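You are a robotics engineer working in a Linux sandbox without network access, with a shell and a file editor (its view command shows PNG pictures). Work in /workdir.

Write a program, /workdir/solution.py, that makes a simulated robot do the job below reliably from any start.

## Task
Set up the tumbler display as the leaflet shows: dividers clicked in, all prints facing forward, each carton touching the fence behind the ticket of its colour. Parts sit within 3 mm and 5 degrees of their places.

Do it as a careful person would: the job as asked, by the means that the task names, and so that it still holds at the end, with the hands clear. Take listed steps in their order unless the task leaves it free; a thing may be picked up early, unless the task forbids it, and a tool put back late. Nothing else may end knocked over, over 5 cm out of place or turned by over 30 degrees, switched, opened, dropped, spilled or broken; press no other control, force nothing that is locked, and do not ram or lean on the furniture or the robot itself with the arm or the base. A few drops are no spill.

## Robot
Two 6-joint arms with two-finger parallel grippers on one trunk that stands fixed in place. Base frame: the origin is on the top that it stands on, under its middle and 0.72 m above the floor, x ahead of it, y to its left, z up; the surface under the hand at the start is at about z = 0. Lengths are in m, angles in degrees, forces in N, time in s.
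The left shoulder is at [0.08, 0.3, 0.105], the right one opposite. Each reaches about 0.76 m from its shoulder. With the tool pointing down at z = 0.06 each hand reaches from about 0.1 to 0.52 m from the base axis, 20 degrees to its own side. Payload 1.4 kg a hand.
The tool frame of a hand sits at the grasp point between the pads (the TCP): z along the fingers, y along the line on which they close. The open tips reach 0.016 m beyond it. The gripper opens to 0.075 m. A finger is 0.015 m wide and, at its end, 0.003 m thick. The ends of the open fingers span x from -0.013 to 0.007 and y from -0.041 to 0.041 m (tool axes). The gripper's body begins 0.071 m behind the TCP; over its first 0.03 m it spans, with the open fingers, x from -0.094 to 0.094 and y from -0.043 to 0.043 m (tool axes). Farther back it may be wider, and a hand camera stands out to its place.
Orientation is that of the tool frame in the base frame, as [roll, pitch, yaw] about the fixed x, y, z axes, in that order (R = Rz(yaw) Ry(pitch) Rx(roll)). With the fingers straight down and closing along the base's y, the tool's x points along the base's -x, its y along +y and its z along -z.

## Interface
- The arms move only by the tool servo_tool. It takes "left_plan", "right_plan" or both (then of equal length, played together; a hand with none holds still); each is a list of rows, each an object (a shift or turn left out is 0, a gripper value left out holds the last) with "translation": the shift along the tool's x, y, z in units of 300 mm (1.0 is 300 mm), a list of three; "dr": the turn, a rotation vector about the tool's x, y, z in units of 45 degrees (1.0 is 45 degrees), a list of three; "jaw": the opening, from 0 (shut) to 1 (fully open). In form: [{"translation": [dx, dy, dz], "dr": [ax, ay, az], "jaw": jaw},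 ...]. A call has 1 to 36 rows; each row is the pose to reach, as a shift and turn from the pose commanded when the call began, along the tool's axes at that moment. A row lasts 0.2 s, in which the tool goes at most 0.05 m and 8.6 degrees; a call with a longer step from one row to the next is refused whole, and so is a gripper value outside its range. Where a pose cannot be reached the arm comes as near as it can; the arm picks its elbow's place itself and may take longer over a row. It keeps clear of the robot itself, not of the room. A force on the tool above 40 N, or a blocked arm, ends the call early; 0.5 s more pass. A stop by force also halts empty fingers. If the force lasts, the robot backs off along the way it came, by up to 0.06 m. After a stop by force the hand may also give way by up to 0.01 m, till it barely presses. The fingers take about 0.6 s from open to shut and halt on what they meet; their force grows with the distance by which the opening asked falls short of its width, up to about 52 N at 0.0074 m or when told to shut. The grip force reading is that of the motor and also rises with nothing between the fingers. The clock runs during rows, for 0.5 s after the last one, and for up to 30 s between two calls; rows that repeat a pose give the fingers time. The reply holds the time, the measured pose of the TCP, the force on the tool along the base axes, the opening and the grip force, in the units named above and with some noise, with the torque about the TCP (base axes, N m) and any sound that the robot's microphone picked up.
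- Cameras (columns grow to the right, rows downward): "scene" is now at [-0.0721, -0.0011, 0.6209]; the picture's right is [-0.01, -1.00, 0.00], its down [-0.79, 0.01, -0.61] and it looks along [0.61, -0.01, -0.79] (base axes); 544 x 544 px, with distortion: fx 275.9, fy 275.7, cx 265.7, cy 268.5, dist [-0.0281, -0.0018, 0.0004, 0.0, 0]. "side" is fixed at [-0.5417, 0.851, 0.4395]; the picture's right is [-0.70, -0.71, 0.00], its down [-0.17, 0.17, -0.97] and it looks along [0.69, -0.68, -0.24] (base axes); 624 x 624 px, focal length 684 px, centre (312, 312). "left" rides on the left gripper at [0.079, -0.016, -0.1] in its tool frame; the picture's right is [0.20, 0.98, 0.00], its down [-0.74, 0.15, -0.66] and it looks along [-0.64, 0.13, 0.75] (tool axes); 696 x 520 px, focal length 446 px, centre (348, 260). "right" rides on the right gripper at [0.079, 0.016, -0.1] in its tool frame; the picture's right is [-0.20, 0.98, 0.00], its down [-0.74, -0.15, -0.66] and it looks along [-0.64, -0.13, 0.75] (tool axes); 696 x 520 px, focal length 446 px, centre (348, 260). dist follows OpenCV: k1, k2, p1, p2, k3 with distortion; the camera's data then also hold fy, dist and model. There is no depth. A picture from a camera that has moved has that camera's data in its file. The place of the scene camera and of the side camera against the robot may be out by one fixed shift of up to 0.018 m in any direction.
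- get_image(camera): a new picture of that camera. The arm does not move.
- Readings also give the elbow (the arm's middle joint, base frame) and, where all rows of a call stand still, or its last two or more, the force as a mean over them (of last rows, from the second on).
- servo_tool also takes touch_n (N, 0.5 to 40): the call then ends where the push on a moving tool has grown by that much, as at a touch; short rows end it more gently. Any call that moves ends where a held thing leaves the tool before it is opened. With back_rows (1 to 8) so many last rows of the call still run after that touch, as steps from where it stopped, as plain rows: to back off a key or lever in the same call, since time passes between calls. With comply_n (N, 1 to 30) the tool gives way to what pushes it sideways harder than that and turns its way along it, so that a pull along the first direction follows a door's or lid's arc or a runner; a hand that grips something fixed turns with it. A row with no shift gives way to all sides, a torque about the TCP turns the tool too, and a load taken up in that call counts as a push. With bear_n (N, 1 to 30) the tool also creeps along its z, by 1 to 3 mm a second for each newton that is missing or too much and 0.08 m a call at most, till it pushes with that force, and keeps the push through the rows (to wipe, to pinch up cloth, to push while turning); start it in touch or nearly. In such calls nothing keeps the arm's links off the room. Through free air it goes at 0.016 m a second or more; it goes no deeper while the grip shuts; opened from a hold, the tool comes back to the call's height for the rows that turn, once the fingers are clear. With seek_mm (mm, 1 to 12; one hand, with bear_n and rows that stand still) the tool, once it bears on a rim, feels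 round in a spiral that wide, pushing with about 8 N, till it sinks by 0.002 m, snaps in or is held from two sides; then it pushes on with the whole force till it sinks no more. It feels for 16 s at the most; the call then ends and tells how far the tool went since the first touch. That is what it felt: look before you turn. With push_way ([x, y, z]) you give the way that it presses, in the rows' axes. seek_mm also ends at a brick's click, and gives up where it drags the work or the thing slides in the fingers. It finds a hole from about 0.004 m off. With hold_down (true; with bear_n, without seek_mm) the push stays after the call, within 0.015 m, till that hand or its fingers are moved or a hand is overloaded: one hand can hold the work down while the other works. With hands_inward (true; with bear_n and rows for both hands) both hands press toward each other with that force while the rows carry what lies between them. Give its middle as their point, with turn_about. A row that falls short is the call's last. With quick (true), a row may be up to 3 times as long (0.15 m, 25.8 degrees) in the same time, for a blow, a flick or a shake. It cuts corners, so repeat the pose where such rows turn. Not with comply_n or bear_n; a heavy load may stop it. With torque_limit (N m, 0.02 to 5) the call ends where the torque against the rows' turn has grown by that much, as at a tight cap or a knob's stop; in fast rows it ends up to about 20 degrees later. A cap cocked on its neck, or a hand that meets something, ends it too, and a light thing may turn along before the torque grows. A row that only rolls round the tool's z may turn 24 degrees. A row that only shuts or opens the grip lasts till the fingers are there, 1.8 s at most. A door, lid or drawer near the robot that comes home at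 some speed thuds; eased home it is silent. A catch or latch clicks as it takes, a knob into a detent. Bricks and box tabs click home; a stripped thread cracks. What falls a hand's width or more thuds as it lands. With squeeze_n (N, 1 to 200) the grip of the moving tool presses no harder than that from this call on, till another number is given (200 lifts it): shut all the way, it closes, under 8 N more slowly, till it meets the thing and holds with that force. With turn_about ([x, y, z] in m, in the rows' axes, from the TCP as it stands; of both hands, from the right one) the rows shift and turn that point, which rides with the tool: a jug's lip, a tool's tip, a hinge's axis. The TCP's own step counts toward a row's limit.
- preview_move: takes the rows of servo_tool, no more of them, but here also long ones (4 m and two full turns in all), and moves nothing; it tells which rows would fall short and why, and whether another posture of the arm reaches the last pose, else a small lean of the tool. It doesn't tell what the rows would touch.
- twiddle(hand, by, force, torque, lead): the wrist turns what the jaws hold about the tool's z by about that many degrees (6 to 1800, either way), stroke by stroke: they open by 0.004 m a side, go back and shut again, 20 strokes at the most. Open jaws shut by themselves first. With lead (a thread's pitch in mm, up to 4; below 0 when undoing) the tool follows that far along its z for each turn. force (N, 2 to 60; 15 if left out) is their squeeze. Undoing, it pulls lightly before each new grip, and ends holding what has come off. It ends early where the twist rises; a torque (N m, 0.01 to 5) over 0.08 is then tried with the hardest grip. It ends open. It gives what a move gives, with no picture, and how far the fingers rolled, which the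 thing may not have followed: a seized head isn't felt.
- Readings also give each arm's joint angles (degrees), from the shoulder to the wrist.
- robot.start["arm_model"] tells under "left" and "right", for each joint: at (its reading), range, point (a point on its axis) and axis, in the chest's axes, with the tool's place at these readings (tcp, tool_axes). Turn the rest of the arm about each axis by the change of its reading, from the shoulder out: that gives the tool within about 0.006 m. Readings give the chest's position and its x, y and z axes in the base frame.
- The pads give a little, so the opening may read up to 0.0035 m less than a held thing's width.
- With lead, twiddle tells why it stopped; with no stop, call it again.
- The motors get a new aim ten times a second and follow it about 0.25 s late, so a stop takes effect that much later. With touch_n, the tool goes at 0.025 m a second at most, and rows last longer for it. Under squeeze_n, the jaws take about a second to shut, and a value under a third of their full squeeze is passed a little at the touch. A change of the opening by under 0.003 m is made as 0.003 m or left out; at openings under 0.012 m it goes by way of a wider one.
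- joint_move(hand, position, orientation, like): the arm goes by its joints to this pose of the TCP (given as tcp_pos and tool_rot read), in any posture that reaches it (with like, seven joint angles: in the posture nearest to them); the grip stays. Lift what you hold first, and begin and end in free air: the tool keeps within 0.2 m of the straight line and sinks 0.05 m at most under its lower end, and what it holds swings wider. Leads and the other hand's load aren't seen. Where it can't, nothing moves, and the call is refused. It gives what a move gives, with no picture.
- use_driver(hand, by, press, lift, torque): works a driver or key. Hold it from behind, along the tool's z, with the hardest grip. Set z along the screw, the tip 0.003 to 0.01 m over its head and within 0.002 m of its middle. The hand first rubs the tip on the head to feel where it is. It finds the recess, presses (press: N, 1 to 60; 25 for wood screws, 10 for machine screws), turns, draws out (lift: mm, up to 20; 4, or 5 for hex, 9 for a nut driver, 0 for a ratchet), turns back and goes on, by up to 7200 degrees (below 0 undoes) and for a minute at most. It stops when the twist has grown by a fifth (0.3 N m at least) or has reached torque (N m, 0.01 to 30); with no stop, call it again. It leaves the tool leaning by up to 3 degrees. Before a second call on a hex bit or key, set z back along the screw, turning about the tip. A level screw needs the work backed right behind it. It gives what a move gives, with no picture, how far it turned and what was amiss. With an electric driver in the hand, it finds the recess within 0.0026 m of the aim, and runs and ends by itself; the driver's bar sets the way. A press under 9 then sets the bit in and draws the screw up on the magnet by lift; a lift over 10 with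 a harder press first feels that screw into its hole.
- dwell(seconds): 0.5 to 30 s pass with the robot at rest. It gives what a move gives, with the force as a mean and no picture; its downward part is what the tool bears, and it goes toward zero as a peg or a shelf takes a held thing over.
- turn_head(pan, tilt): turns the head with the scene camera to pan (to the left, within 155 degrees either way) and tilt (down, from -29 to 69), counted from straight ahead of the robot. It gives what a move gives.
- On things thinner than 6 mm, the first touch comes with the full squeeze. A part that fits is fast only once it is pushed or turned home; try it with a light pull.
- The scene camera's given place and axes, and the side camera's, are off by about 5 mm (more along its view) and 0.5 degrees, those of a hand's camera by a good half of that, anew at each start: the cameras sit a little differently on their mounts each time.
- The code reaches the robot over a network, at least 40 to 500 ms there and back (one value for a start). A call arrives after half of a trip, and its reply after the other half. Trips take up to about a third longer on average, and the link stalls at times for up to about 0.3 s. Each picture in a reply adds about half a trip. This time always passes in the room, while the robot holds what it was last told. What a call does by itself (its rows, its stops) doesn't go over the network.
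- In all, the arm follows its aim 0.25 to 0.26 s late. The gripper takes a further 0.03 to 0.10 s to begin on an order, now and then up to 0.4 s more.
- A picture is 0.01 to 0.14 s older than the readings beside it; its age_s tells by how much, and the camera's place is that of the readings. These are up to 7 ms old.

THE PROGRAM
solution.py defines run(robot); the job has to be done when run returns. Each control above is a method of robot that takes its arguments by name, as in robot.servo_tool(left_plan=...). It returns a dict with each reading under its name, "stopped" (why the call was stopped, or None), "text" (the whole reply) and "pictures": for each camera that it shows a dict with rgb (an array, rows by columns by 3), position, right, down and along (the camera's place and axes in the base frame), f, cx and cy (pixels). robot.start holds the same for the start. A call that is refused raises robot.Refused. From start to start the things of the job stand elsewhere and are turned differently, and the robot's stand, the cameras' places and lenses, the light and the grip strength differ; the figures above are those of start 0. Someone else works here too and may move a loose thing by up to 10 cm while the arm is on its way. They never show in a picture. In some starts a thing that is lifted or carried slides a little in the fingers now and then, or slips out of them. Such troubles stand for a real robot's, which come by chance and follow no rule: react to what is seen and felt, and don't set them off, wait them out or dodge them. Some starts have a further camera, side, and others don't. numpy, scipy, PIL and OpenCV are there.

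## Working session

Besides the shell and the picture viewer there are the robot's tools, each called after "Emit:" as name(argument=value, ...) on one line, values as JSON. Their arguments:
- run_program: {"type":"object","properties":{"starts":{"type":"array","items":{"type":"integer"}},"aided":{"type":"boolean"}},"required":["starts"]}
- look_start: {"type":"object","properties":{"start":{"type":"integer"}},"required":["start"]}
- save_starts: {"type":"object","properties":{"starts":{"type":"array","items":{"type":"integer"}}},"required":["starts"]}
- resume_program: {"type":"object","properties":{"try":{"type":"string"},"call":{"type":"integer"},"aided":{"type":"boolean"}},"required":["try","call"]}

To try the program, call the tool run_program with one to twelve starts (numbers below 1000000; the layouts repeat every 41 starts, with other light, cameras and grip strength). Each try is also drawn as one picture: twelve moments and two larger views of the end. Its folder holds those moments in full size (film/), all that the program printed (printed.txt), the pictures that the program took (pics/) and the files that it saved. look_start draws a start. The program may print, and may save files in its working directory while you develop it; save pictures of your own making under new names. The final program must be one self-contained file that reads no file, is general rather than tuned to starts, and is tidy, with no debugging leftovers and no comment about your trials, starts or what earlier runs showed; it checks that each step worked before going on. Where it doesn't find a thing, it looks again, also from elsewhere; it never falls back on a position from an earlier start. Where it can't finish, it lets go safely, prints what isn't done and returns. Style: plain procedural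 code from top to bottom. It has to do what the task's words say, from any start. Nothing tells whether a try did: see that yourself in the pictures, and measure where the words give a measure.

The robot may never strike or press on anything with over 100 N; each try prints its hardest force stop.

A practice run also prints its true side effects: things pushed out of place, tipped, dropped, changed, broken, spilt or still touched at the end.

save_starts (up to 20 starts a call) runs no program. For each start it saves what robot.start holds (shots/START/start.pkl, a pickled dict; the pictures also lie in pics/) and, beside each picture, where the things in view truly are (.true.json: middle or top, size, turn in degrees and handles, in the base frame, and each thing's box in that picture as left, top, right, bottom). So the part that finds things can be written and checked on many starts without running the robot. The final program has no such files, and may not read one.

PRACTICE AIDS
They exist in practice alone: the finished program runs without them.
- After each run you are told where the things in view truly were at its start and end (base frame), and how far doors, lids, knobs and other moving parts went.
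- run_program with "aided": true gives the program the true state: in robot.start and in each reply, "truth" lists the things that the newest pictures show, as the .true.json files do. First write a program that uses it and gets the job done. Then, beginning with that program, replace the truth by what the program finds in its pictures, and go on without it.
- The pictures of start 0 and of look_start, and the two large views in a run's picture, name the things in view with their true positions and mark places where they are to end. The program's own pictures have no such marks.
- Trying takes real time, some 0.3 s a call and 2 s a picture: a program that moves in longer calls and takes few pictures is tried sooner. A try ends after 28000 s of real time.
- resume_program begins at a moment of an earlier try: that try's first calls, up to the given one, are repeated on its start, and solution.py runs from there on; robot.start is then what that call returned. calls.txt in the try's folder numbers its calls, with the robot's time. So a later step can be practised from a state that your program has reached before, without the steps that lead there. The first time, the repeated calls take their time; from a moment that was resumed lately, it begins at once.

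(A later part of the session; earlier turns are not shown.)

```bash
cd /workdir; cat src/i_cartons* src/l_survey*
```

```text
# ---------------------------------------------------------------- the cartons


def free_places(name):
    """Poses for a carton on the bare table, clear of all else."""
    places = place(RANDOM.uniform(0.15, 0.48, 3000), RANDOM.uniform(-0.6, 0.6, 3000), RANDOM.uniform(-np.pi, np.pi, 3000))
    places = places[gap(carry(places, spots([0], [0], (10, 120))), 0.04, obstacles(name)[1:]) > 0.035]
    view, round_it = take_view('scene'), carry(places, spots((-55, 0, 55), (-55, 0, 55), [1]))
    seen = visible(view, round_it.reshape(-1, 3)).reshape(-1, 9)
    bare = pixel(painted(view, ['table', 'wood']), project(view, carry(inv(pose_of(view['camera'])), round_it)))
    return places[(seen & ~bare).sum(1) < 2][:250]


def free_spot(name, goal):
    """A pose on the table to which a hand can bring a carton: one from which a hand can take it on to its goal,
    or without a goal, one that is out of the deck's way. Also gives the score of the worse of those grasps."""
    places = free_places(name)
    first = grasp_scores(name, pose_of(name)[None], places).max((0, 2))
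    second = first if goal is None else np.maximum(grasp_scores(name, places, goal[None]).max((0, 2)), -3)
    far = norm(places[:, :2, 3] - pose_of('deck')[:2, 3], axis=1)
    k = (first + second + (8 * np.minimum(far, 0.45) if goal is None else -far)).argmax()
    return places[k], min(first[k], second[k])


def on_a_side(places):
    """Poses for a carton that lies at these places, on one side or another."""
    return places @ LYING @ turn(2, np.arange(len(places)) * 90 * DEG)


def look_at_held(hand, name):
    """Looks how a part sits in the fingers, ever more widely. Tells by how much it has swung there."""
    before = THINGS[name]['at']
    for sizes in (IN_HAND, SWUNG, SWUNG):
        slid(name, sizes)
        if look([hand, 'scene'], name):
            break
    return norm(twist(inv(before) @ THINGS[name]['at'])[3:])


def set_down(hand, name, spot):
    """Puts a held carton on a spot of the table."""
    travel(hand, reach(hand, shift(z=0.04) @ spot @ inv(THINGS[name]['at'])))
    if look_at_held(hand, name) > 12 * DEG:
        raise Trouble(f'the {name} has swung in the fingers')
    if glide(hand, [shift(z=z) @ spot @ inv(THINGS[name]['at']) for z in (0.03, 0.004, -0.004)], 0.004):
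        raise Trouble(f'the hand met something with the {name}')
    DEV.say('  set', f(inv(spot) @ pose_of(name)), ARMS[hand]['force'])  #D
    glide(hand, [pose_of(hand)])
    set_thing(name, None, shift(*(pose_of(name) - spot)[:2, 3]) @ spot, (4, 4, 0.1, 0, 0, 3))
    let_go(hand, HANDLING['carton']['loose'])
    if not look([hand, 'scene'], name):
        lose(name)


def move_carton(name, spot):
    _, hand, grasp, _ = best_grasp(name, spot[None])
    DEV.say('TURN', name, hand, f(spot))  #D
    park(other(hand))
    take(hand, name, grasp)
    set_down(hand, name, spot)


def make_room(name, within, aside):
    """Moves the nearest carton that can be moved away from a thing, but for those set aside before.
    Tells whether there was one."""
    far = {carton: norm(pose_of(carton)[:2, 3] - pose_of(name)[:2, 3]) for carton in CARTONS}
    for carton in sorted(CARTONS, key=far.get):
        if THINGS[carton]['on'] is None and 0 < far[carton] < within and carton not in aside and not lies(carton):
            spot, score = free_spot(carton, None)
            if score > -1:
                aside.append(carton)
                move_carton(carton, spot)
                return True
    return False


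def stand_up(name):
    """Stands a carton that has fallen over on its foot again. Where no grasp does that, it is first turned as it lies."""
    vote, aside = 0, []
    for hand in nearer_first(pose_of(name)[:3, 3]) * 2:
        if abs(vote) < 0.5 and inspect(name, [hand]):
            vote += read_ends(take_view(hand), name)
            DEV.say('  ends', name, vote)  #D
    if not vote:
        lose(name)
    if vote < 0:
        set_thing(name, None, pose_of(name) @ shift(z=0.125) @ turn(1, np.pi), ON_TABLE, votes=np.zeros(4))
    for _ in range(5):
        spot, score = free_spot(name, None)
        if score > -0.2:
            return move_carton(name, spot)
        places = free_places(name)
        scores = np.minimum(grasp_scores(name, pose_of(name)[None], on_a_side(places)).max((0, 2)),
                            grasp_scores(name, on_a_side(places), places[::-1]).max((0, 2)))
        if score > -1 and (aside or scores.max() < score + 0.2):
            return move_carton(name, spot)
        if scores.max() > -1:
            aside.append(name)
            move_carton(name, on_a_side(places)[scores.argmax()])
        elif not make_room(name, 0.2, aside):
            break
    raise Trouble(f'no hand can stand the {name} up')


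def find_lane(hand, name):
    """Brings a held carton over its lane and lowers it between the dividers, one edge first."""
    pose_for = partial(entering, 'carton', 1, 1)
    approach(hand, tool_for(name, pose_for((0.011, 0.008, 0.075), lean=0)), 'place')
    eyes = observe(hand, name)
    measure(eyes, name)
    if THINGS[name]['votes'].argmax():
        raise Trouble(f'the {name} faces the wrong way')
    rim = 0.046
    for x in (-0.003, -0.006, 0, -0.009):
        glide(hand, [tool_for(name, pose_for((x, 0.008, z), lean=0)) for z in (0.062, 0.056)], 0.005)
        measure(eyes, name)
        settle(hand, tool_for(name, pose_for((x, 0.008, rim + 0.006), lean=0)), pose_of('place')[:3, 3] + (0, 0, 0.052))
        put(hand, name, [(pose_for((x, 0.008, rim + z), tilt, 0), (0, 0, 0)) for x, z, tilt in
                         ((x, 0.006, 1), (x, -0.0045, 1), (0.004, -0.0055, 1), (0.004, -0.007, 0), (0.001, -0.008, 0))])
        at, rests = feel(hand, name, 0, partial(pose_for, tilt=0, lean=0), np.array([0.001, 0.008, rim]), (0, 0, -1), -0.03, 2)
        if not rests:
            glide(hand, [tool_for(name, pose_for((0, 0.008, z), 0)) for z in (0.027, 0.007)], 0.005)
            return eyes
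        rim = np.clip(at[2], 0.039, 0.05)
    raise Trouble(f'the {name} does not find its lane')


def push_up(hand, name, x):
    """Feels for the deck under a held carton and then for the fence before it.
    One that is held by its sides would swing in the fingers, so it goes only just as far as the fence."""
    pose_for, at = partial(entering, 'carton', 0, 1, tilt=0), np.array([x, 0.008, 0.007])
    swings = abs(THINGS[name]['at'][1, 0]) > 0.5
    settle(hand, tool_for(name, pose_for(at)), pose_of('place')[:3, 3])
    at[2] = feel(hand, name, 0, pose_for, at, (0, 0, -1), 0.006, 1.4)[0][2] + 0.001
    at[1] = feel(hand, name, 0, pose_for, at, (0, -1, 0), 0.0018 if swings else 0.008, 2)[0][1]
    stages = [(0.001, 1, 0, 0.3), (0.002, 1, 0, 0.7)] if swings else [(0.001, 1, 1, 0.5), (0.002, 0, 0.5, 1), (0.002, 0, 0, 1)]
    put(hand, name, [(pose_for(at - (0, 0, z), lean=lean), (0, -force, -down)) for z, lean, force, down in stages], step=0.002)
    DEV.say('  pushed', f(offset(name)))  #D
    DEV.check(name)  #D


def shelve(hand, name):
    """Stands a held carton in the middle of its lane and slides it up to the fence, foot first."""
    eyes, x = observe(hand, name) if in_lane(name) else find_lane(hand, name), 0
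    THINGS['fence']['nudges'] = 0
    if measure(eyes, name)[2] > 0.022:
        raise Trouble(f'the {name} does not go down in its lane')
    for _ in range(4):
        push_up(hand, name, x)
        miss = measure(eyes, name)[0]
        if abs(miss) < 0.001:
            break
        x = np.clip(x - 0.5 * miss, -0.0015, 0.0015)
    THINGS[name]['seatings'] = THINGS[name].get('seatings', 0) + 1
    release(hand, name, 0.0024 if THINGS[name]['seatings'] < 3 else np.inf)


# ---------------------------------------------------------------- looking round

CARTONS = [colour + ' carton' for colour in LANES]
# What stands on the table, with its height.
STANDING = {'header rack': 0.2, 'leaflet stand': 0.27, 'deck': 0.04, 'divider rack': 0.07,
            **dict.fromkeys(CARTONS, 0.13), 'ticket rack': 0.05}


def begin(robot):
    """Sets up what is known of the robot itself."""
    WORLD['robot'] = robot
    for hand in HANDS:
        ARMS[hand] = dict(bias=np.zeros(6), slot=new_slot(), lead=np.zeros(6), trim=np.zeros(6), heard='', away=None,
                          K=make_view(robot.start['pictures'][hand])['K'])
        WORLD['errors'][ARMS[hand]['slot'], ARMS[hand]['slot']] = np.diag(JOINT_ERRORS ** 2)
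        set_thing(hand + ' camera', hand, camera_mount(hand), (3, 3, 3, 0.3, 0.3, 0.3))
        set_thing(hand + ' fingers', hand, np.eye(4), [0] * 6, shape=finger_shape(hand, OPENING))
    set_thing('mast', None, np.eye(4), (9, 9, 9, 0, 0, 0))
    set_thing('head', 'mast', make_view(robot.start['pictures']['scene'])['T'], [0] * 6)
    set_thing('scene camera', 'head', np.eye(4), (3, 3, 5, 0.5, 0.5, 0.5))
    read(robot.start)
    for arm in ARMS.values():
        arm['aim'] = arm['seen'] = arm['q']


def way_up(hand):
    """A way to the parking place that needs no knowledge of the room: the fingertips rise straight up first."""
    start = pose_of(hand)
    heights, tilts = np.meshgrid(np.linspace(0, 0.24 - start[2, 3], 30), np.arange(60) * DEG, indexing='ij')
    q = ik(hand, shift(z=heights) @ start @ turn(1, -tilts))
    way = q[np.arange(30), (np.minimum(slack(q), 3) - tilts).argmax(1)]
    way = np.vstack([true_angles(hand), way[slack(way) > 0]])
    return np.vstack([way, np.linspace(way[-1], PARKED[hand], 60)[1:]])


def calibrate(hand):
    """Finds where a hand's camera sits from how it sees the fingers."""
    view = take_view(hand)
    locate({**view, 'free': view['bare']}, hand + ' fingers')


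def missing():
    return [name for name in STANDING if name not in THINGS or THINGS[name].get('lost') and THINGS[name]['on'] is None]


def find(view, name):
    """Looks for a thing anywhere on the table, or round where it was; a rack comes with its parts.
    A carton that was lost may have fallen over."""
    known, kind = name in THINGS, 'carton' if name in CARTONS else name
    area = (pose_of(name)[:2, 3], 0.25) if known else ((0.3, 0), 0.75)
    rests = [np.eye(4)] + [LYING] * (known and name in CARTONS)
    rating, T = max((search(view, name, rest, *area) for rest in rests), key=lambda pair: pair[0])
    if rating < 0.35:
        return
    set_thing(name, None, T, (50, 50, 0.1, 0.02, 0.02, 10), kind=kind, shape=SHAPES[kind])
    if name in CARTONS:
        THINGS[name].update(colour=name.split()[0], votes=np.zeros(4))
    for part, at in {} if known else RACKS.get(name, {}).items():
        set_thing(part, name, at, IN_SLOT, kind=part.split()[0], shape=SHAPES[part.split()[0]])
        if 'ticket' in part:
            THINGS[part].update(votes=np.zeros(4), paints=np.zeros(3))
    THINGS[name]['lost'] = not locate(view, name, False)
    for part in [name] + riders_of(name):
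        if 'votes' in THINGS[part]:
            read_print(view, part)


def nearer_first(point):
    return sorted(HANDS, key=lambda hand: norm(point[:2] - BASE[hand][:2]))


def survey():
    """Finds what is missing: with the head, which turns if need be, and where that can't see, with a free hand."""
    robot, (pan, tilt) = WORLD['robot'], WORLD['robot'].start['head pan, tilt']
    for swing in (0, 30, -30):
        if missing():
            if swing:
                robot.turn_head(pan=pan + swing, tilt=tilt)
            view = take_view('scene')
            for name in missing():
                find(view, name)
            if swing:
                robot.turn_head(pan=pan, tilt=tilt)
    table, view = spots(range(75, 600, 25), range(-650, 651, 25), [20]), None
    table = table[np.min([norm(table - BASE[hand], axis=1) for hand in HANDS], 0) < 0.55]
    table = table[gap(table[:, None], 0, obstacles(*missing())[1:]) > 0]
    need = np.where(gap(table[:, None], 0, boxes_of(set(missing()) & set(THINGS))) < 0.1, 8.0, 1.0)
    for _ in range(12):
        if set(missing()) <= {'leaflet stand'}:
            break
        need[visible(view or take_view('scene'), table)] *= 0.25
        around = norm(table[:, None] - table, axis=2) < 0.08
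        k = (around @ need).argmax()
        need[around[k]] *= 0.4
        set_thing('spot', None, shift(*table[k, :2]), [0] * 6, shape=SHAPES['spot'])
        WORLD['unknown'] = [box(shift(0.65), (1000, 2000, max(STANDING[name] for name in missing()) / MM))]
        for hand in nearer_first(table[k]):
            if not riders_of(hand) and watch(hand, 'spot'):
                view = take_view(hand)
                for name in sorted(set(STANDING) & set(THINGS), key=lambda name: name in missing()):
                    if THINGS[name]['on'] is None and locate(view, name):
                        THINGS[name]['lost'] = False
                for name in missing():
                    find(view, name)
                park(hand)
                break
        WORLD['unknown'] = []
    if 'leaflet stand' in THINGS:
        THINGS['leaflet stand']['lost'] = False
    for name in set(missing()) - {'leaflet stand'}:
        raise Trouble(f'the {name} is nowhere to be seen')


def inspect(name, hands, facing=ANYHOW):
    """Takes a close look at a thing with the first of these hands that can. Tells whether it was seen."""
    for hand in hands:
        if not riders_of(hand):
            park(other(hand))
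            base = THINGS[name]['on']
            if watch(hand, name, *[base] * bool(base), facing=facing):
                parts = [part for part in riders_of(base or name) if 'votes' in THINGS[part] and part != name]
                return name in look([hand], *[base] * bool(base), name, *parts)
    return False


def read_tickets():
    """Looks at the tickets in their rack for their colours and their fronts. Tells whether the colours are clear."""
    tickets = list(RACKS['ticket rack'])
    for name in riders_of('ticket rack') * 2:
        if THINGS[name]['votes'].max() < 0.25 or THINGS[name]['paints'].max() < 0.5:
            inspect(name, nearer_first(pose_of(name)[:3, 3]), FACE_ON)
    usual, paints = np.sign(sum(THINGS[name]['votes'] for name in tickets)), np.array([THINGS[name]['paints'] for name in tickets])
    colours = linear_sum_assignment(-paints)[1]
    for name, colour in zip(tickets, colours):
        THINGS[name].update(colour=list(LANES)[colour], votes=THINGS[name]['votes'] + 0.2 * usual)
        face_front(name)
        DEV.say('  ticket', name, THINGS[name]['colour'], g(THINGS[name]['paints']), g(THINGS[name]['votes'], 2))  #D
    return np.median(paints[range(3), colours]) > 0.4


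def get_to_know():
    """Looks closely at all things of the job, for their exact places, their colours and their fronts."""
    survey()
    for hand in HANDS:
        inspect('deck', [hand])
    for name in ('divider rack', 'header rack', 'ticket rack'):
        hands = nearer_first(pose_of(name)[:3, 3])
        if not inspect(name, hands, FACE_ON if name == 'ticket rack' else ANYHOW):
            inspect(name, hands[::-1])
    read_tickets()
```

```bash
cd /workdir; cat src/m_steps* src/z_run* src/f_search*
```

```text
# ---------------------------------------------------------------- the steps


def held():
    """The hands that hold a part, each with that part."""
    return [(hand, name) for hand in HANDS for name in riders_of(hand)]


def ease_of_held(hand, name, places):
    """How easily a held part gets to each of these places with the grip that the hand has on it."""
    kind, grasp = THINGS[name]['kind'], (inv(THINGS[name]['at'])[None], 0, ARMS[hand]['away'][None])
    return ease(hand, setting(kind, places[:, None], grasp), HANDLING[kind]['loose'], obstacles(), PRESS.get(kind))[:, 0]


def set_in(hand, name, base, goal, depth):
    set_thing('place', base, goal, [0] * 6, depth=depth)
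    THINGS[name].update(home=goal, nudges=0)
    park(other(hand))
    {'carton': shelve, 'ticket': insert_ticket}.get(THINGS[name]['kind'], insert)(hand, name)


def in_rack(hand, name):
    """The rack of a held plate, its place there and the depth of that slot; None if the hand can't bring it there."""
    for rack in [rack for rack, slots in RACKS.items() if name in slots]:
        places = RACKS[rack][name] @ turn(2, [0, np.pi])
        eases = ease_of_held(hand, name, pose_of(rack) @ places)
        if eases.max() > 0:
            return rack, places[eases.argmax()], SHAPES[rack]['blocks'][0][0][2] * MM - places[0, 2, 3]
    return None


def lay_down(hand, name):
    """Puts a held part on a free spot of the table; on its side, if it can't be stood there."""
    look_at_held(hand, name)
    places = free_places(name)
    if ease_of_held(hand, name, places).max() <= 0:
        places = np.concatenate([places, on_a_side(places)])
    set_down(hand, name, places[ease_of_held(hand, name, places).argmax()])


def put_back(hand, name):
    """Puts a held part back: a plate in its rack if the hand gets there, else on the table."""
    DEV.say('PUT BACK', name)  #D
    if in_rack(hand, name):
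        set_in(hand, name, *in_rack(hand, name))
    else:
        lay_down(hand, name)


def fetch(kind, x):
    """Takes a part for a step. A carton that no grasp brings straight to its place is turned on the table first."""
    goals, aside = homes(kind, x), []
    for turns in range(6):
        for name in parts_for(kind, x) * 3 * (kind == 'carton'):
            if not face_front(name):
                inspect(name, nearer_first(pose_of(name)[:3, 3]), FACE_ON)
                face_front(name)
        plans = {name: best_grasp(name, pose_of('deck') @ goals) for name in parts_for(kind, x)}
        name = max(plans, key=lambda name: plans[name][0] + 9 * (THINGS[name]['on'] == 'deck'))
        score, hand, chosen, _ = plans[name]
        if kind != 'carton' or in_lane(name) or score > 0.5 or turns == 5:
            break
        spot, better = free_spot(name, pose_of('deck') @ goals[0])
        if better > score + 0.2:
            move_carton(name, spot)
        elif score > -1 or not make_room(name, 0.16, aside):
            break
    DEV.say('PLAN', name, x, score, hand, f(GRASPS[kind][0][chosen]))  #D
    if score < -1:
        raise Trouble(f'no hand can bring the {name} to its place')
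    park(other(hand))
    take(hand, name, chosen)


def check_table():
    """Looks whether the loose things still stand where they were, and finds them again if they don't."""
    view = take_view('scene')
    for name in ['deck', 'leaflet stand'] + CARTONS:
        if name in THINGS and THINGS[name]['on'] is None and not locate(view, name):
            THINGS[name]['lost'] |= visible(view, carry(pose_of(name), marks_of(name, np.eye(4))[0][1])).mean() > 0.5
    survey()


def do_step(steps):
    """Does the first of these steps of the leaflet."""
    kind, x = steps[0]
    goals = homes(kind, x)
    check_table()
    for hand, name in held():
        if kind == 'carton':
            face_front(name)
        THINGS[name]['retries'] += 1
        awkward = THINGS[name]['retries'] > 2 or ease_of_held(hand, name, pose_of('deck') @ goals).max() <= 0
        if name not in parts_for(kind, x) or awkward and (name in CARTONS or in_rack(hand, name)):
            put_back(hand, name)
    for name in parts_for(kind, x):
        if kind == 'ticket' and THINGS[name]['on'] == 'deck':
            straighten(name)
            return THINGS[name].update(done=steps[0])
    if not held():
        for name in filter(lies, CARTONS):
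            stand_up(name)
        if kind == 'ticket' and len(riders_of('ticket rack')) == 3 and not read_tickets():
            for name in riders_of('ticket rack') + ['ticket rack']:
                del THINGS[name]
            raise Trouble('the tickets are not where they seemed to be')
        arrange(steps)
        fetch(kind, x)
    hand, name = held()[0]
    set_in(hand, name, 'deck', goals[ease_of_held(hand, name, pose_of('deck') @ goals).argmax()], HANDLING[kind]['depth'])
    THINGS[name].update(done=steps[0], home=goals[0])
    DEV.say('DONE', name, f(offset(name)))  #D


def review(*kinds):
    """Looks over the parts of these kinds, and stands upright what leans. Gives the steps that have to be done again."""
    check_table()
    for kind in kinds:
        names = [name for name, thing in THINGS.items() if thing['kind'] == kind and thing.get('done')]
        for name in names if kind in NUDGES else ():
            straighten(name)
        wrong = [name for name in names if kind not in NUDGES and not check_seat(name)]
        DEV.say('REVIEW', kind, wrong)  #D
        if wrong:
            return [THINGS[name].pop('done') for name in wrong]
    return []


def get_clear(hand):
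    """Takes a hand away from where it was working and parks it. It keeps what it holds, but for a carton in its lane."""
    arm = ARMS[hand]
    with suppress(Trouble):
        for name in riders_of(hand):
            rise = 0.018 - pose_of(name)[2, 3] if in_lane(name) else max(0.005, 0.06 - pose_of(name)[2, 3])
            glide(hand, [shift(z=rise) @ pose_of(hand)])
            if in_lane(name):
                set_thing(name, 'deck', inv(pose_of('deck')) @ pose_of(name), (3, 5, 3, 3, 3, 3))
        if not riders_of(hand) and arm['away'] is not None:
            let_go(hand, min(OPENING, arm['width'] + 0.015))
    with suppress(Trouble):
        park(hand)


def recover():
    """Gets the hands clear after something went wrong, and finds again what is lost."""
    WORLD['unknown'] = []
    for hand in sorted(HANDS, key=lambda hand: ARMS[hand]['away'] is not None):
        get_clear(hand)
    for _, name in held():
        THINGS[name]['lost'] = False
        slid(name, SLID)
    check_table()
    for name in [name for name, thing in THINGS.items() if thing.get('lost') and name not in missing()]:
        doubt(name, (3, 1, 5, 5, 3, 1))
        for hands in (nearer_first(pose_of(name)[:3, 3]), nearer_first(pose_of(name)[:3, 3])[::-1]):
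            if THINGS[name]['lost'] and inspect(name, hands):
                THINGS[name]['lost'] = False


def persist(action, *arguments):
    """Does something, and after trouble tries it again."""
    for attempt in range(8):
        try:
            if attempt:
                recover()
            return action(*arguments)
        except (Trouble, WORLD['robot'].Refused) as trouble:
            print('Trouble:', trouble)
            last = trouble
    raise Trouble(last)

def set_up(steps):
    """Works off the steps. The display is looked over once the cartons are in, and again at the end."""
    for hand in HANDS:
        drive(hand, way_up(hand), 0.025, 7)
        calibrate(hand)
    persist(get_to_know)
    for _ in range(2 * len(STEPS)):
        persist(do_step, steps)
        if steps.pop(0)[0] == 'carton' and steps == STEPS[-3:]:
            steps[:0] = persist(review, 'carton', 'fence')
        if not steps:
            steps[:0] = persist(review, 'carton', 'header', 'fence', 'ticket', 'carton')
        if not steps:
            return
    raise Trouble('parts keep coming out of place')


def run(robot):
    begin(robot)
    steps = list(STEPS)
    try:
        set_up(steps)
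        print('The display is set up.')
    except (Trouble, robot.Refused) as trouble:
        left = ', '.join(f'the {kind} at {x} mm' for kind, x in steps)
        print(f'Not done: {left or "the last check"} ({trouble}).')
    for action in (put_back, lay_down):
        with suppress(Trouble):
            persist(lambda: [action(hand, name) for hand, name in held()])
    for hand in HANDS:
        get_clear(hand)

# ---------------------------------------------------------------- finding things anywhere on the table

# Ranges of hue (degrees) and of saturation.
PAINTS = {'green': (100, 165, 0.3, 1), 'red': (345, 16, 0.45, 1), 'slate': (185, 275, 0.03, 0.33),
          'yellow': (39, 64, 0.48, 1), 'pink': (310, 358, 0.2, 0.7), 'blue': (192, 225, 0.33, 1),
          'wood': (18, 38, 0.42, 0.85), 'table': (15, 55, 0.17, 0.5), 'white': (0, 359.9, 0, 0.2)}


def spots(xs, ys, zs):
    return np.array(np.meshgrid(xs, ys, zs)).reshape(3, -1).T * MM


def marks_of(name, rest):
    """Points on a thing with the paints that they show, in equal shares. The first set is the most telling.
    A carton may rest on any of its faces."""
    if 'carton' in name:
        heights = (30, 60, 90, 118)
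        points = carry(rest, np.vstack([spots((-22, 0, 22), (-22, 0, 22), [125.2]), spots((-28.2, 28.2), (-23, 23), heights),
                                        spots((-23, 23), (-28.2, 28.2), heights)]))
        top = points[:, 2] > points[:, 2].max() - 0.003
        return [([name.split()[0]], points[top]), ([name.split()[0]], points[~top])]
    tickets = np.add.outer((-62, 0, 62), (-19, 0, 19)).ravel()
    return {'deck': [(['red'], spots(range(-115, 116, 23), (-82, -68), [18.2])),
                     (['slate'], spots((-115, -66, 0, 66, 115), (-40, -10, 20, 50), [18.2]))],
            'header rack': [(['green'], spots(range(-96, 97, 32), [-2.2], (50, 85, 120, 150, 188))),
                            (['wood'], spots(range(-105, 106, 35), (-58.2, -22), [21.2]))],
            'divider rack': [(['wood'], np.vstack([spots((-50.2, 50.2), range(-70, 71, 20), [10]),
                                                   spots((-30, 0, 30), (-70, -40, 0, 40, 70), [15.7])])),
                             (['white'], spots((-42, 0, 42), (-60, -20, 20, 60), [62.2])),
                             (['table'], np.vstack([spots((-75, 75), (-60, 0, 60), [1]), spots((-30, 30), (-105, 105), [1])]))],
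            'ticket rack': [(list(LANES), np.vstack([spots(tickets, (-1.7, 1.7), (20, 39)), spots(tickets, [0], [43.2])])),
                            (['wood'], np.vstack([spots(range(-90, 91, 30), (-13.2, 13.2), [8]),
                                                  spots(range(-90, 91, 30), (-8, 8), [15.2])]))],
            'leaflet stand': [(['white'], carry(LEAFLET_LEAN, spots(range(-200, 201, 50), [-2], range(15, 300, 46)))),
                              (['table'], np.vstack([spots(range(-200, 201, 40), [-20], [1]), spots((-230, 230), (0, 20), [1])]))]}[name]


def painted(view, paints):
    """Where the picture shows one of these paints."""
    hue, saturation, value = cv2.split(cv2.cvtColor(view['rgb'] / 255, cv2.COLOR_RGB2HSV))
    out = np.zeros(hue.shape, bool)
    for paint in paints:
        first, last, least, most = PAINTS[paint]
        out |= (((hue - first) % 360 <= (last - first) % 360) & (saturation >= least) & (saturation <= most)
                & (value > np.median(value) * (0.6 if paint == 'white' else 0.2)))
    return out


def edge_match(view, uv, normals, reach):
    """From 1 for points on an edge of their direction in the picture to 0 for those a reach away."""
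    ways = np.rint(np.arctan2(normals[..., 1], normals[..., 0]) * WAYS / np.pi).astype(int) % WAYS
    far = pixel(view['far'].transpose(1, 2, 0), uv)
    return np.maximum(0, 1 - np.take_along_axis(far, ways[..., None], -1)[..., 0] / reach)


def guesses(view, model, marks, near, within):
    """Poses on the table, not far from a point, at which the marks fall on their paints and the model on edges."""
    camera, masks = pose_of(view['camera']), [painted(view, paints) for paints, _ in marks]
    pixels = np.argwhere(masks[0] & (view['free'] > 1))[:, ::-1]
    pixels = pixels[RANDOM.integers(len(pixels), size=100000)] if len(pixels) else pixels
    rays = np.c_[pixels, np.ones(len(pixels))] @ inv(view['K']).T @ camera[:3, :3].T
    yaw, points = RANDOM.uniform(-np.pi, np.pi, len(rays)), marks[0][1][RANDOM.integers(len(marks[0][1]), size=len(rays))]
    lengths = (points[:, 2] - camera[2, 3]) / np.minimum(rays[:, 2], -0.01)
    tries = np.c_[(camera[:3, 3] + rays * lengths[:, None] - carry(turn(2, yaw), points[:, None])[:, 0])[:, :2], yaw]
    tries = tries[norm(tries[:, :2] - near, axis=1) < within][:20000]
    some = RANDOM.permutation(np.flatnonzero(model['points'][:, 2] > 0.003))[:60]
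    ends = np.array([model['points'][some], model['points'][some] + model['ways'][some] * 2 * MM], np.float32)
    for reach in (12, 8, 5) if len(tries) else ():
        if reach < 12:
            tries = np.vstack([tries, np.repeat(tries, 60, 0) + RANDOM.normal(size=(60 * len(tries), 3)) * reach * (MM, MM, DEG)])
        poses = (inv(camera) @ place(*tries.T)).astype(np.float32)
        uv, ahead = (project(view, carry(poses, points)) for points in ends)
        score = 0.1 + edge_match(view, uv, (ahead - uv)[..., ::-1] * (1, -1), reach).mean(1)
        for mask, (_, points) in zip(masks, marks):
            points = carry(poses, points.astype(np.float32))
            uv = project(view, points)
            score *= (0.05 + np.where(points[..., 2] < pixel(view['free'], uv), pixel(mask, uv), 0.3).mean(1)) ** 0.7
        rest, tries = tries[np.argsort(-score)[:3000]], []
        while len(rest) and len(tries) < 60:
            tries.append(rest[0])
            rest = rest[np.hypot(norm(rest[:, :2] - rest[0, :2], axis=1) / 0.015, wrap(rest[:, 2] - rest[0, 2]) / 0.3) > 1]
        tries = np.array(tries)
    return place(*tries.T)


def search(view, name, rest, near, within):
    """Looks for a thing that rests on the table in a certain way, within a distance of a point.
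    Gives how well the best pose fits, from 0 to 1, and that pose."""
    camera, marks, kind = pose_of(view['camera']), marks_of(name, rest), 'carton' if 'carton' in name else name
    riders = riders_of(name)
    solids = [(SHAPES[kind], rest)] + [(THINGS[part]['shape'], THINGS[part]['at']) for part in riders]
    if name not in THINGS:
        solids += [(SHAPES[part.split()[0]], at) for part, at in RACKS.get(name, {}).items()]
    model, own = joined(solids), [box(at, *part) for solid, at in solids for part in solid['blocks']]
    others = boxes_of([thing for thing in THINGS if thing != name and thing not in riders])
    masks, found = [np.dstack([painted(view, [paint]) for paint in paints]) for paints, _ in marks], []

    def rating(T, share=None):
        boxes, seen_as = own + [(to_box @ T, half) for to_box, half in others], inv(camera) @ T
        if share is None:
            k, uv, normals = in_sight(view, model, seen_as, boxes)
            share = edge_match(view, uv, normals, 6).sum() / (len(k) + 10)
        for mask, (_, points) in zip(masks, marks):
            at = carry(seen_as, points)
            uv = project(view, at)
            seen = (at[:, 2] < pixel(view['free'], uv)) & ~hidden(points, inv(seen_as)[:3, 3], boxes)
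            hits = (pixel(mask, uv[seen]).sum(0) * mask.shape[2] + 0.3) / (seen.sum() + 1.5)
            share *= np.minimum(hits, 1).prod() ** (1 / len(marks) / len(hits))
        return share

    poses = [T for T in guesses(view, model, marks, near, within) if gap(carry(T, model['points'][::9]), 0, others) > -0.015]
    for T in sorted(poses, key=rating, reverse=True)[:6]:
        spread = np.diag([8 * MM, 8 * MM, 3 * MM, 1 * DEG, 1 * DEG, 7 * DEG])
        z, _, share, seen = fit(view, model, inv(camera) @ T, spread, own + [(to_box @ T, half) for to_box, half in others])
        T = T @ nudge(spread @ z)
        found.append((rating(T, share * seen / (seen + 10)), place(*T[:2, 3], yaw_of(T)) @ rest))
    DEV.say('  find', name, rest[2, 2] < 0.5, g(sorted([x[0] for x in found])[::-1][:3], 2), found and f(max(found, key=lambda pair: pair[0])[1]))  #D
    return max(found, key=lambda pair: pair[0], default=(0, None))


def visible(view, points):
    """Which of these points (base frame) the camera sees."""
    camera = pose_of(view['camera'])
    at = carry(inv(camera), points)
    return (at[:, 2] > 0.02) & (at[:, 2] < pixel(view['free'], project(view, at))) & ~hidden(points, camera[:3, 3], boxes_of(THINGS))


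def shown(view, points):
    """The pixels of those of these points that the camera sees."""
    return project(view, carry(inv(pose_of(view['camera'])), points[visible(view, points)]))


def read_print(view, name):
    """Adds what a view shows of a carton or a ticket to the votes for which of its four sides is the front.
    A carton has a pale oval in front and a bar code at the back; a ticket has a dark price in front, and a colour."""
    thing = THINGS[name]
    for side in range(0, 4, 1 if thing['kind'] == 'carton' else 2):
        face = pose_of(name) @ turn(2, side * 90 * DEG) @ shift(y=-(SIZE[thing['kind']][1] / 2 + 0.2) * MM)
        eye = (inv(face) @ pose_of(view['camera']))[:3, 3]
        if -eye[1] < 0.25 * norm(eye):
            continue
        if thing['kind'] == 'ticket':
            uv = shown(view, carry(face, spots(range(-18, 19, 2), [0], range(17, 34, 2))))
            if len(uv) > 100 and thing['on'] == 'ticket rack':
                thing['paints'] += [pixel(painted(view, [paint]), uv).mean() for paint in LANES]
                dark, light = np.percentile(pixel(view['rgb'], uv).sum(1), (8, 75))
                thing['votes'][[side, 2 - side]] += np.array([2, -2]) * (0.6 - dark / light) * (np.ptp(uv, axis=0).min() > 14)
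            continue
        tints = [np.log(pixel(view['rgb'], shown(view, carry(face, spots(xs, [0], zs)))) + 8) for xs, zs in
                 (((-20, -14, 14, 20), (96, 101, 118)), ((-18, 18), (45, 52, 59, 66)), ((-15, -5, 5, 15), (13, 17)))]
        plain, oval, bars = (tint - tint.mean(1, keepdims=True) for tint in tints)
        for front, patch in ((side, oval), ((side + 2) % 4, bars)):
            if len(plain) > 2 and len(patch) > 2:
                paint = np.median(plain, 0)
                thing['votes'][front] += (np.clip(1 - patch @ paint / (paint @ paint), 0, 0.8).mean() - 0.3) * len(patch) / 8


def read_ends(view, name):
    """How clearly a view shows that a carton's frame has its foot at the right end: there, the print isn't plain."""
    vote = 0
    for side in range(4):
        face = pose_of(name) @ turn(2, side * 90 * DEG) @ shift(y=-0.0282)
        eye = (inv(face) @ pose_of(view['camera']))[:3, 3]
        plain, *ends = [np.log(pixel(view['rgb'], shown(view, carry(face, spots(xs, [0], zs)))) + 8) for xs, zs in
                        (((-24, 24), range(30, 96, 13)), (range(-15, 16, 5), (5, 9, 13, 17)), (range(-15, 16, 5), (108, 112, 116, 120)))]
        for sign, end in zip((1, -1), ends):
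            if -eye[1] > 0.25 * norm(eye) and len(plain) > 3 and len(end) > 7:
                vote += sign * (np.percentile(norm(end - np.median(plain, 0), axis=1), 60) - 0.25)
    return vote


def face_front(name):
    """Turns a carton's or a ticket's frame to its front, as the votes stand. Tells whether they are clear."""
    thing = THINGS[name]
    front = thing['votes'].argmax()
    if front:
        displace(name, (0, 0, 0, 0, 0, front * 90 * DEG), ON_TABLE if thing['kind'] == 'carton' else IN_SLOT)
        thing['votes'] = np.roll(thing['votes'], -front)
    return thing['votes'][0] > thing['votes'][1:].max() + 0.3
```

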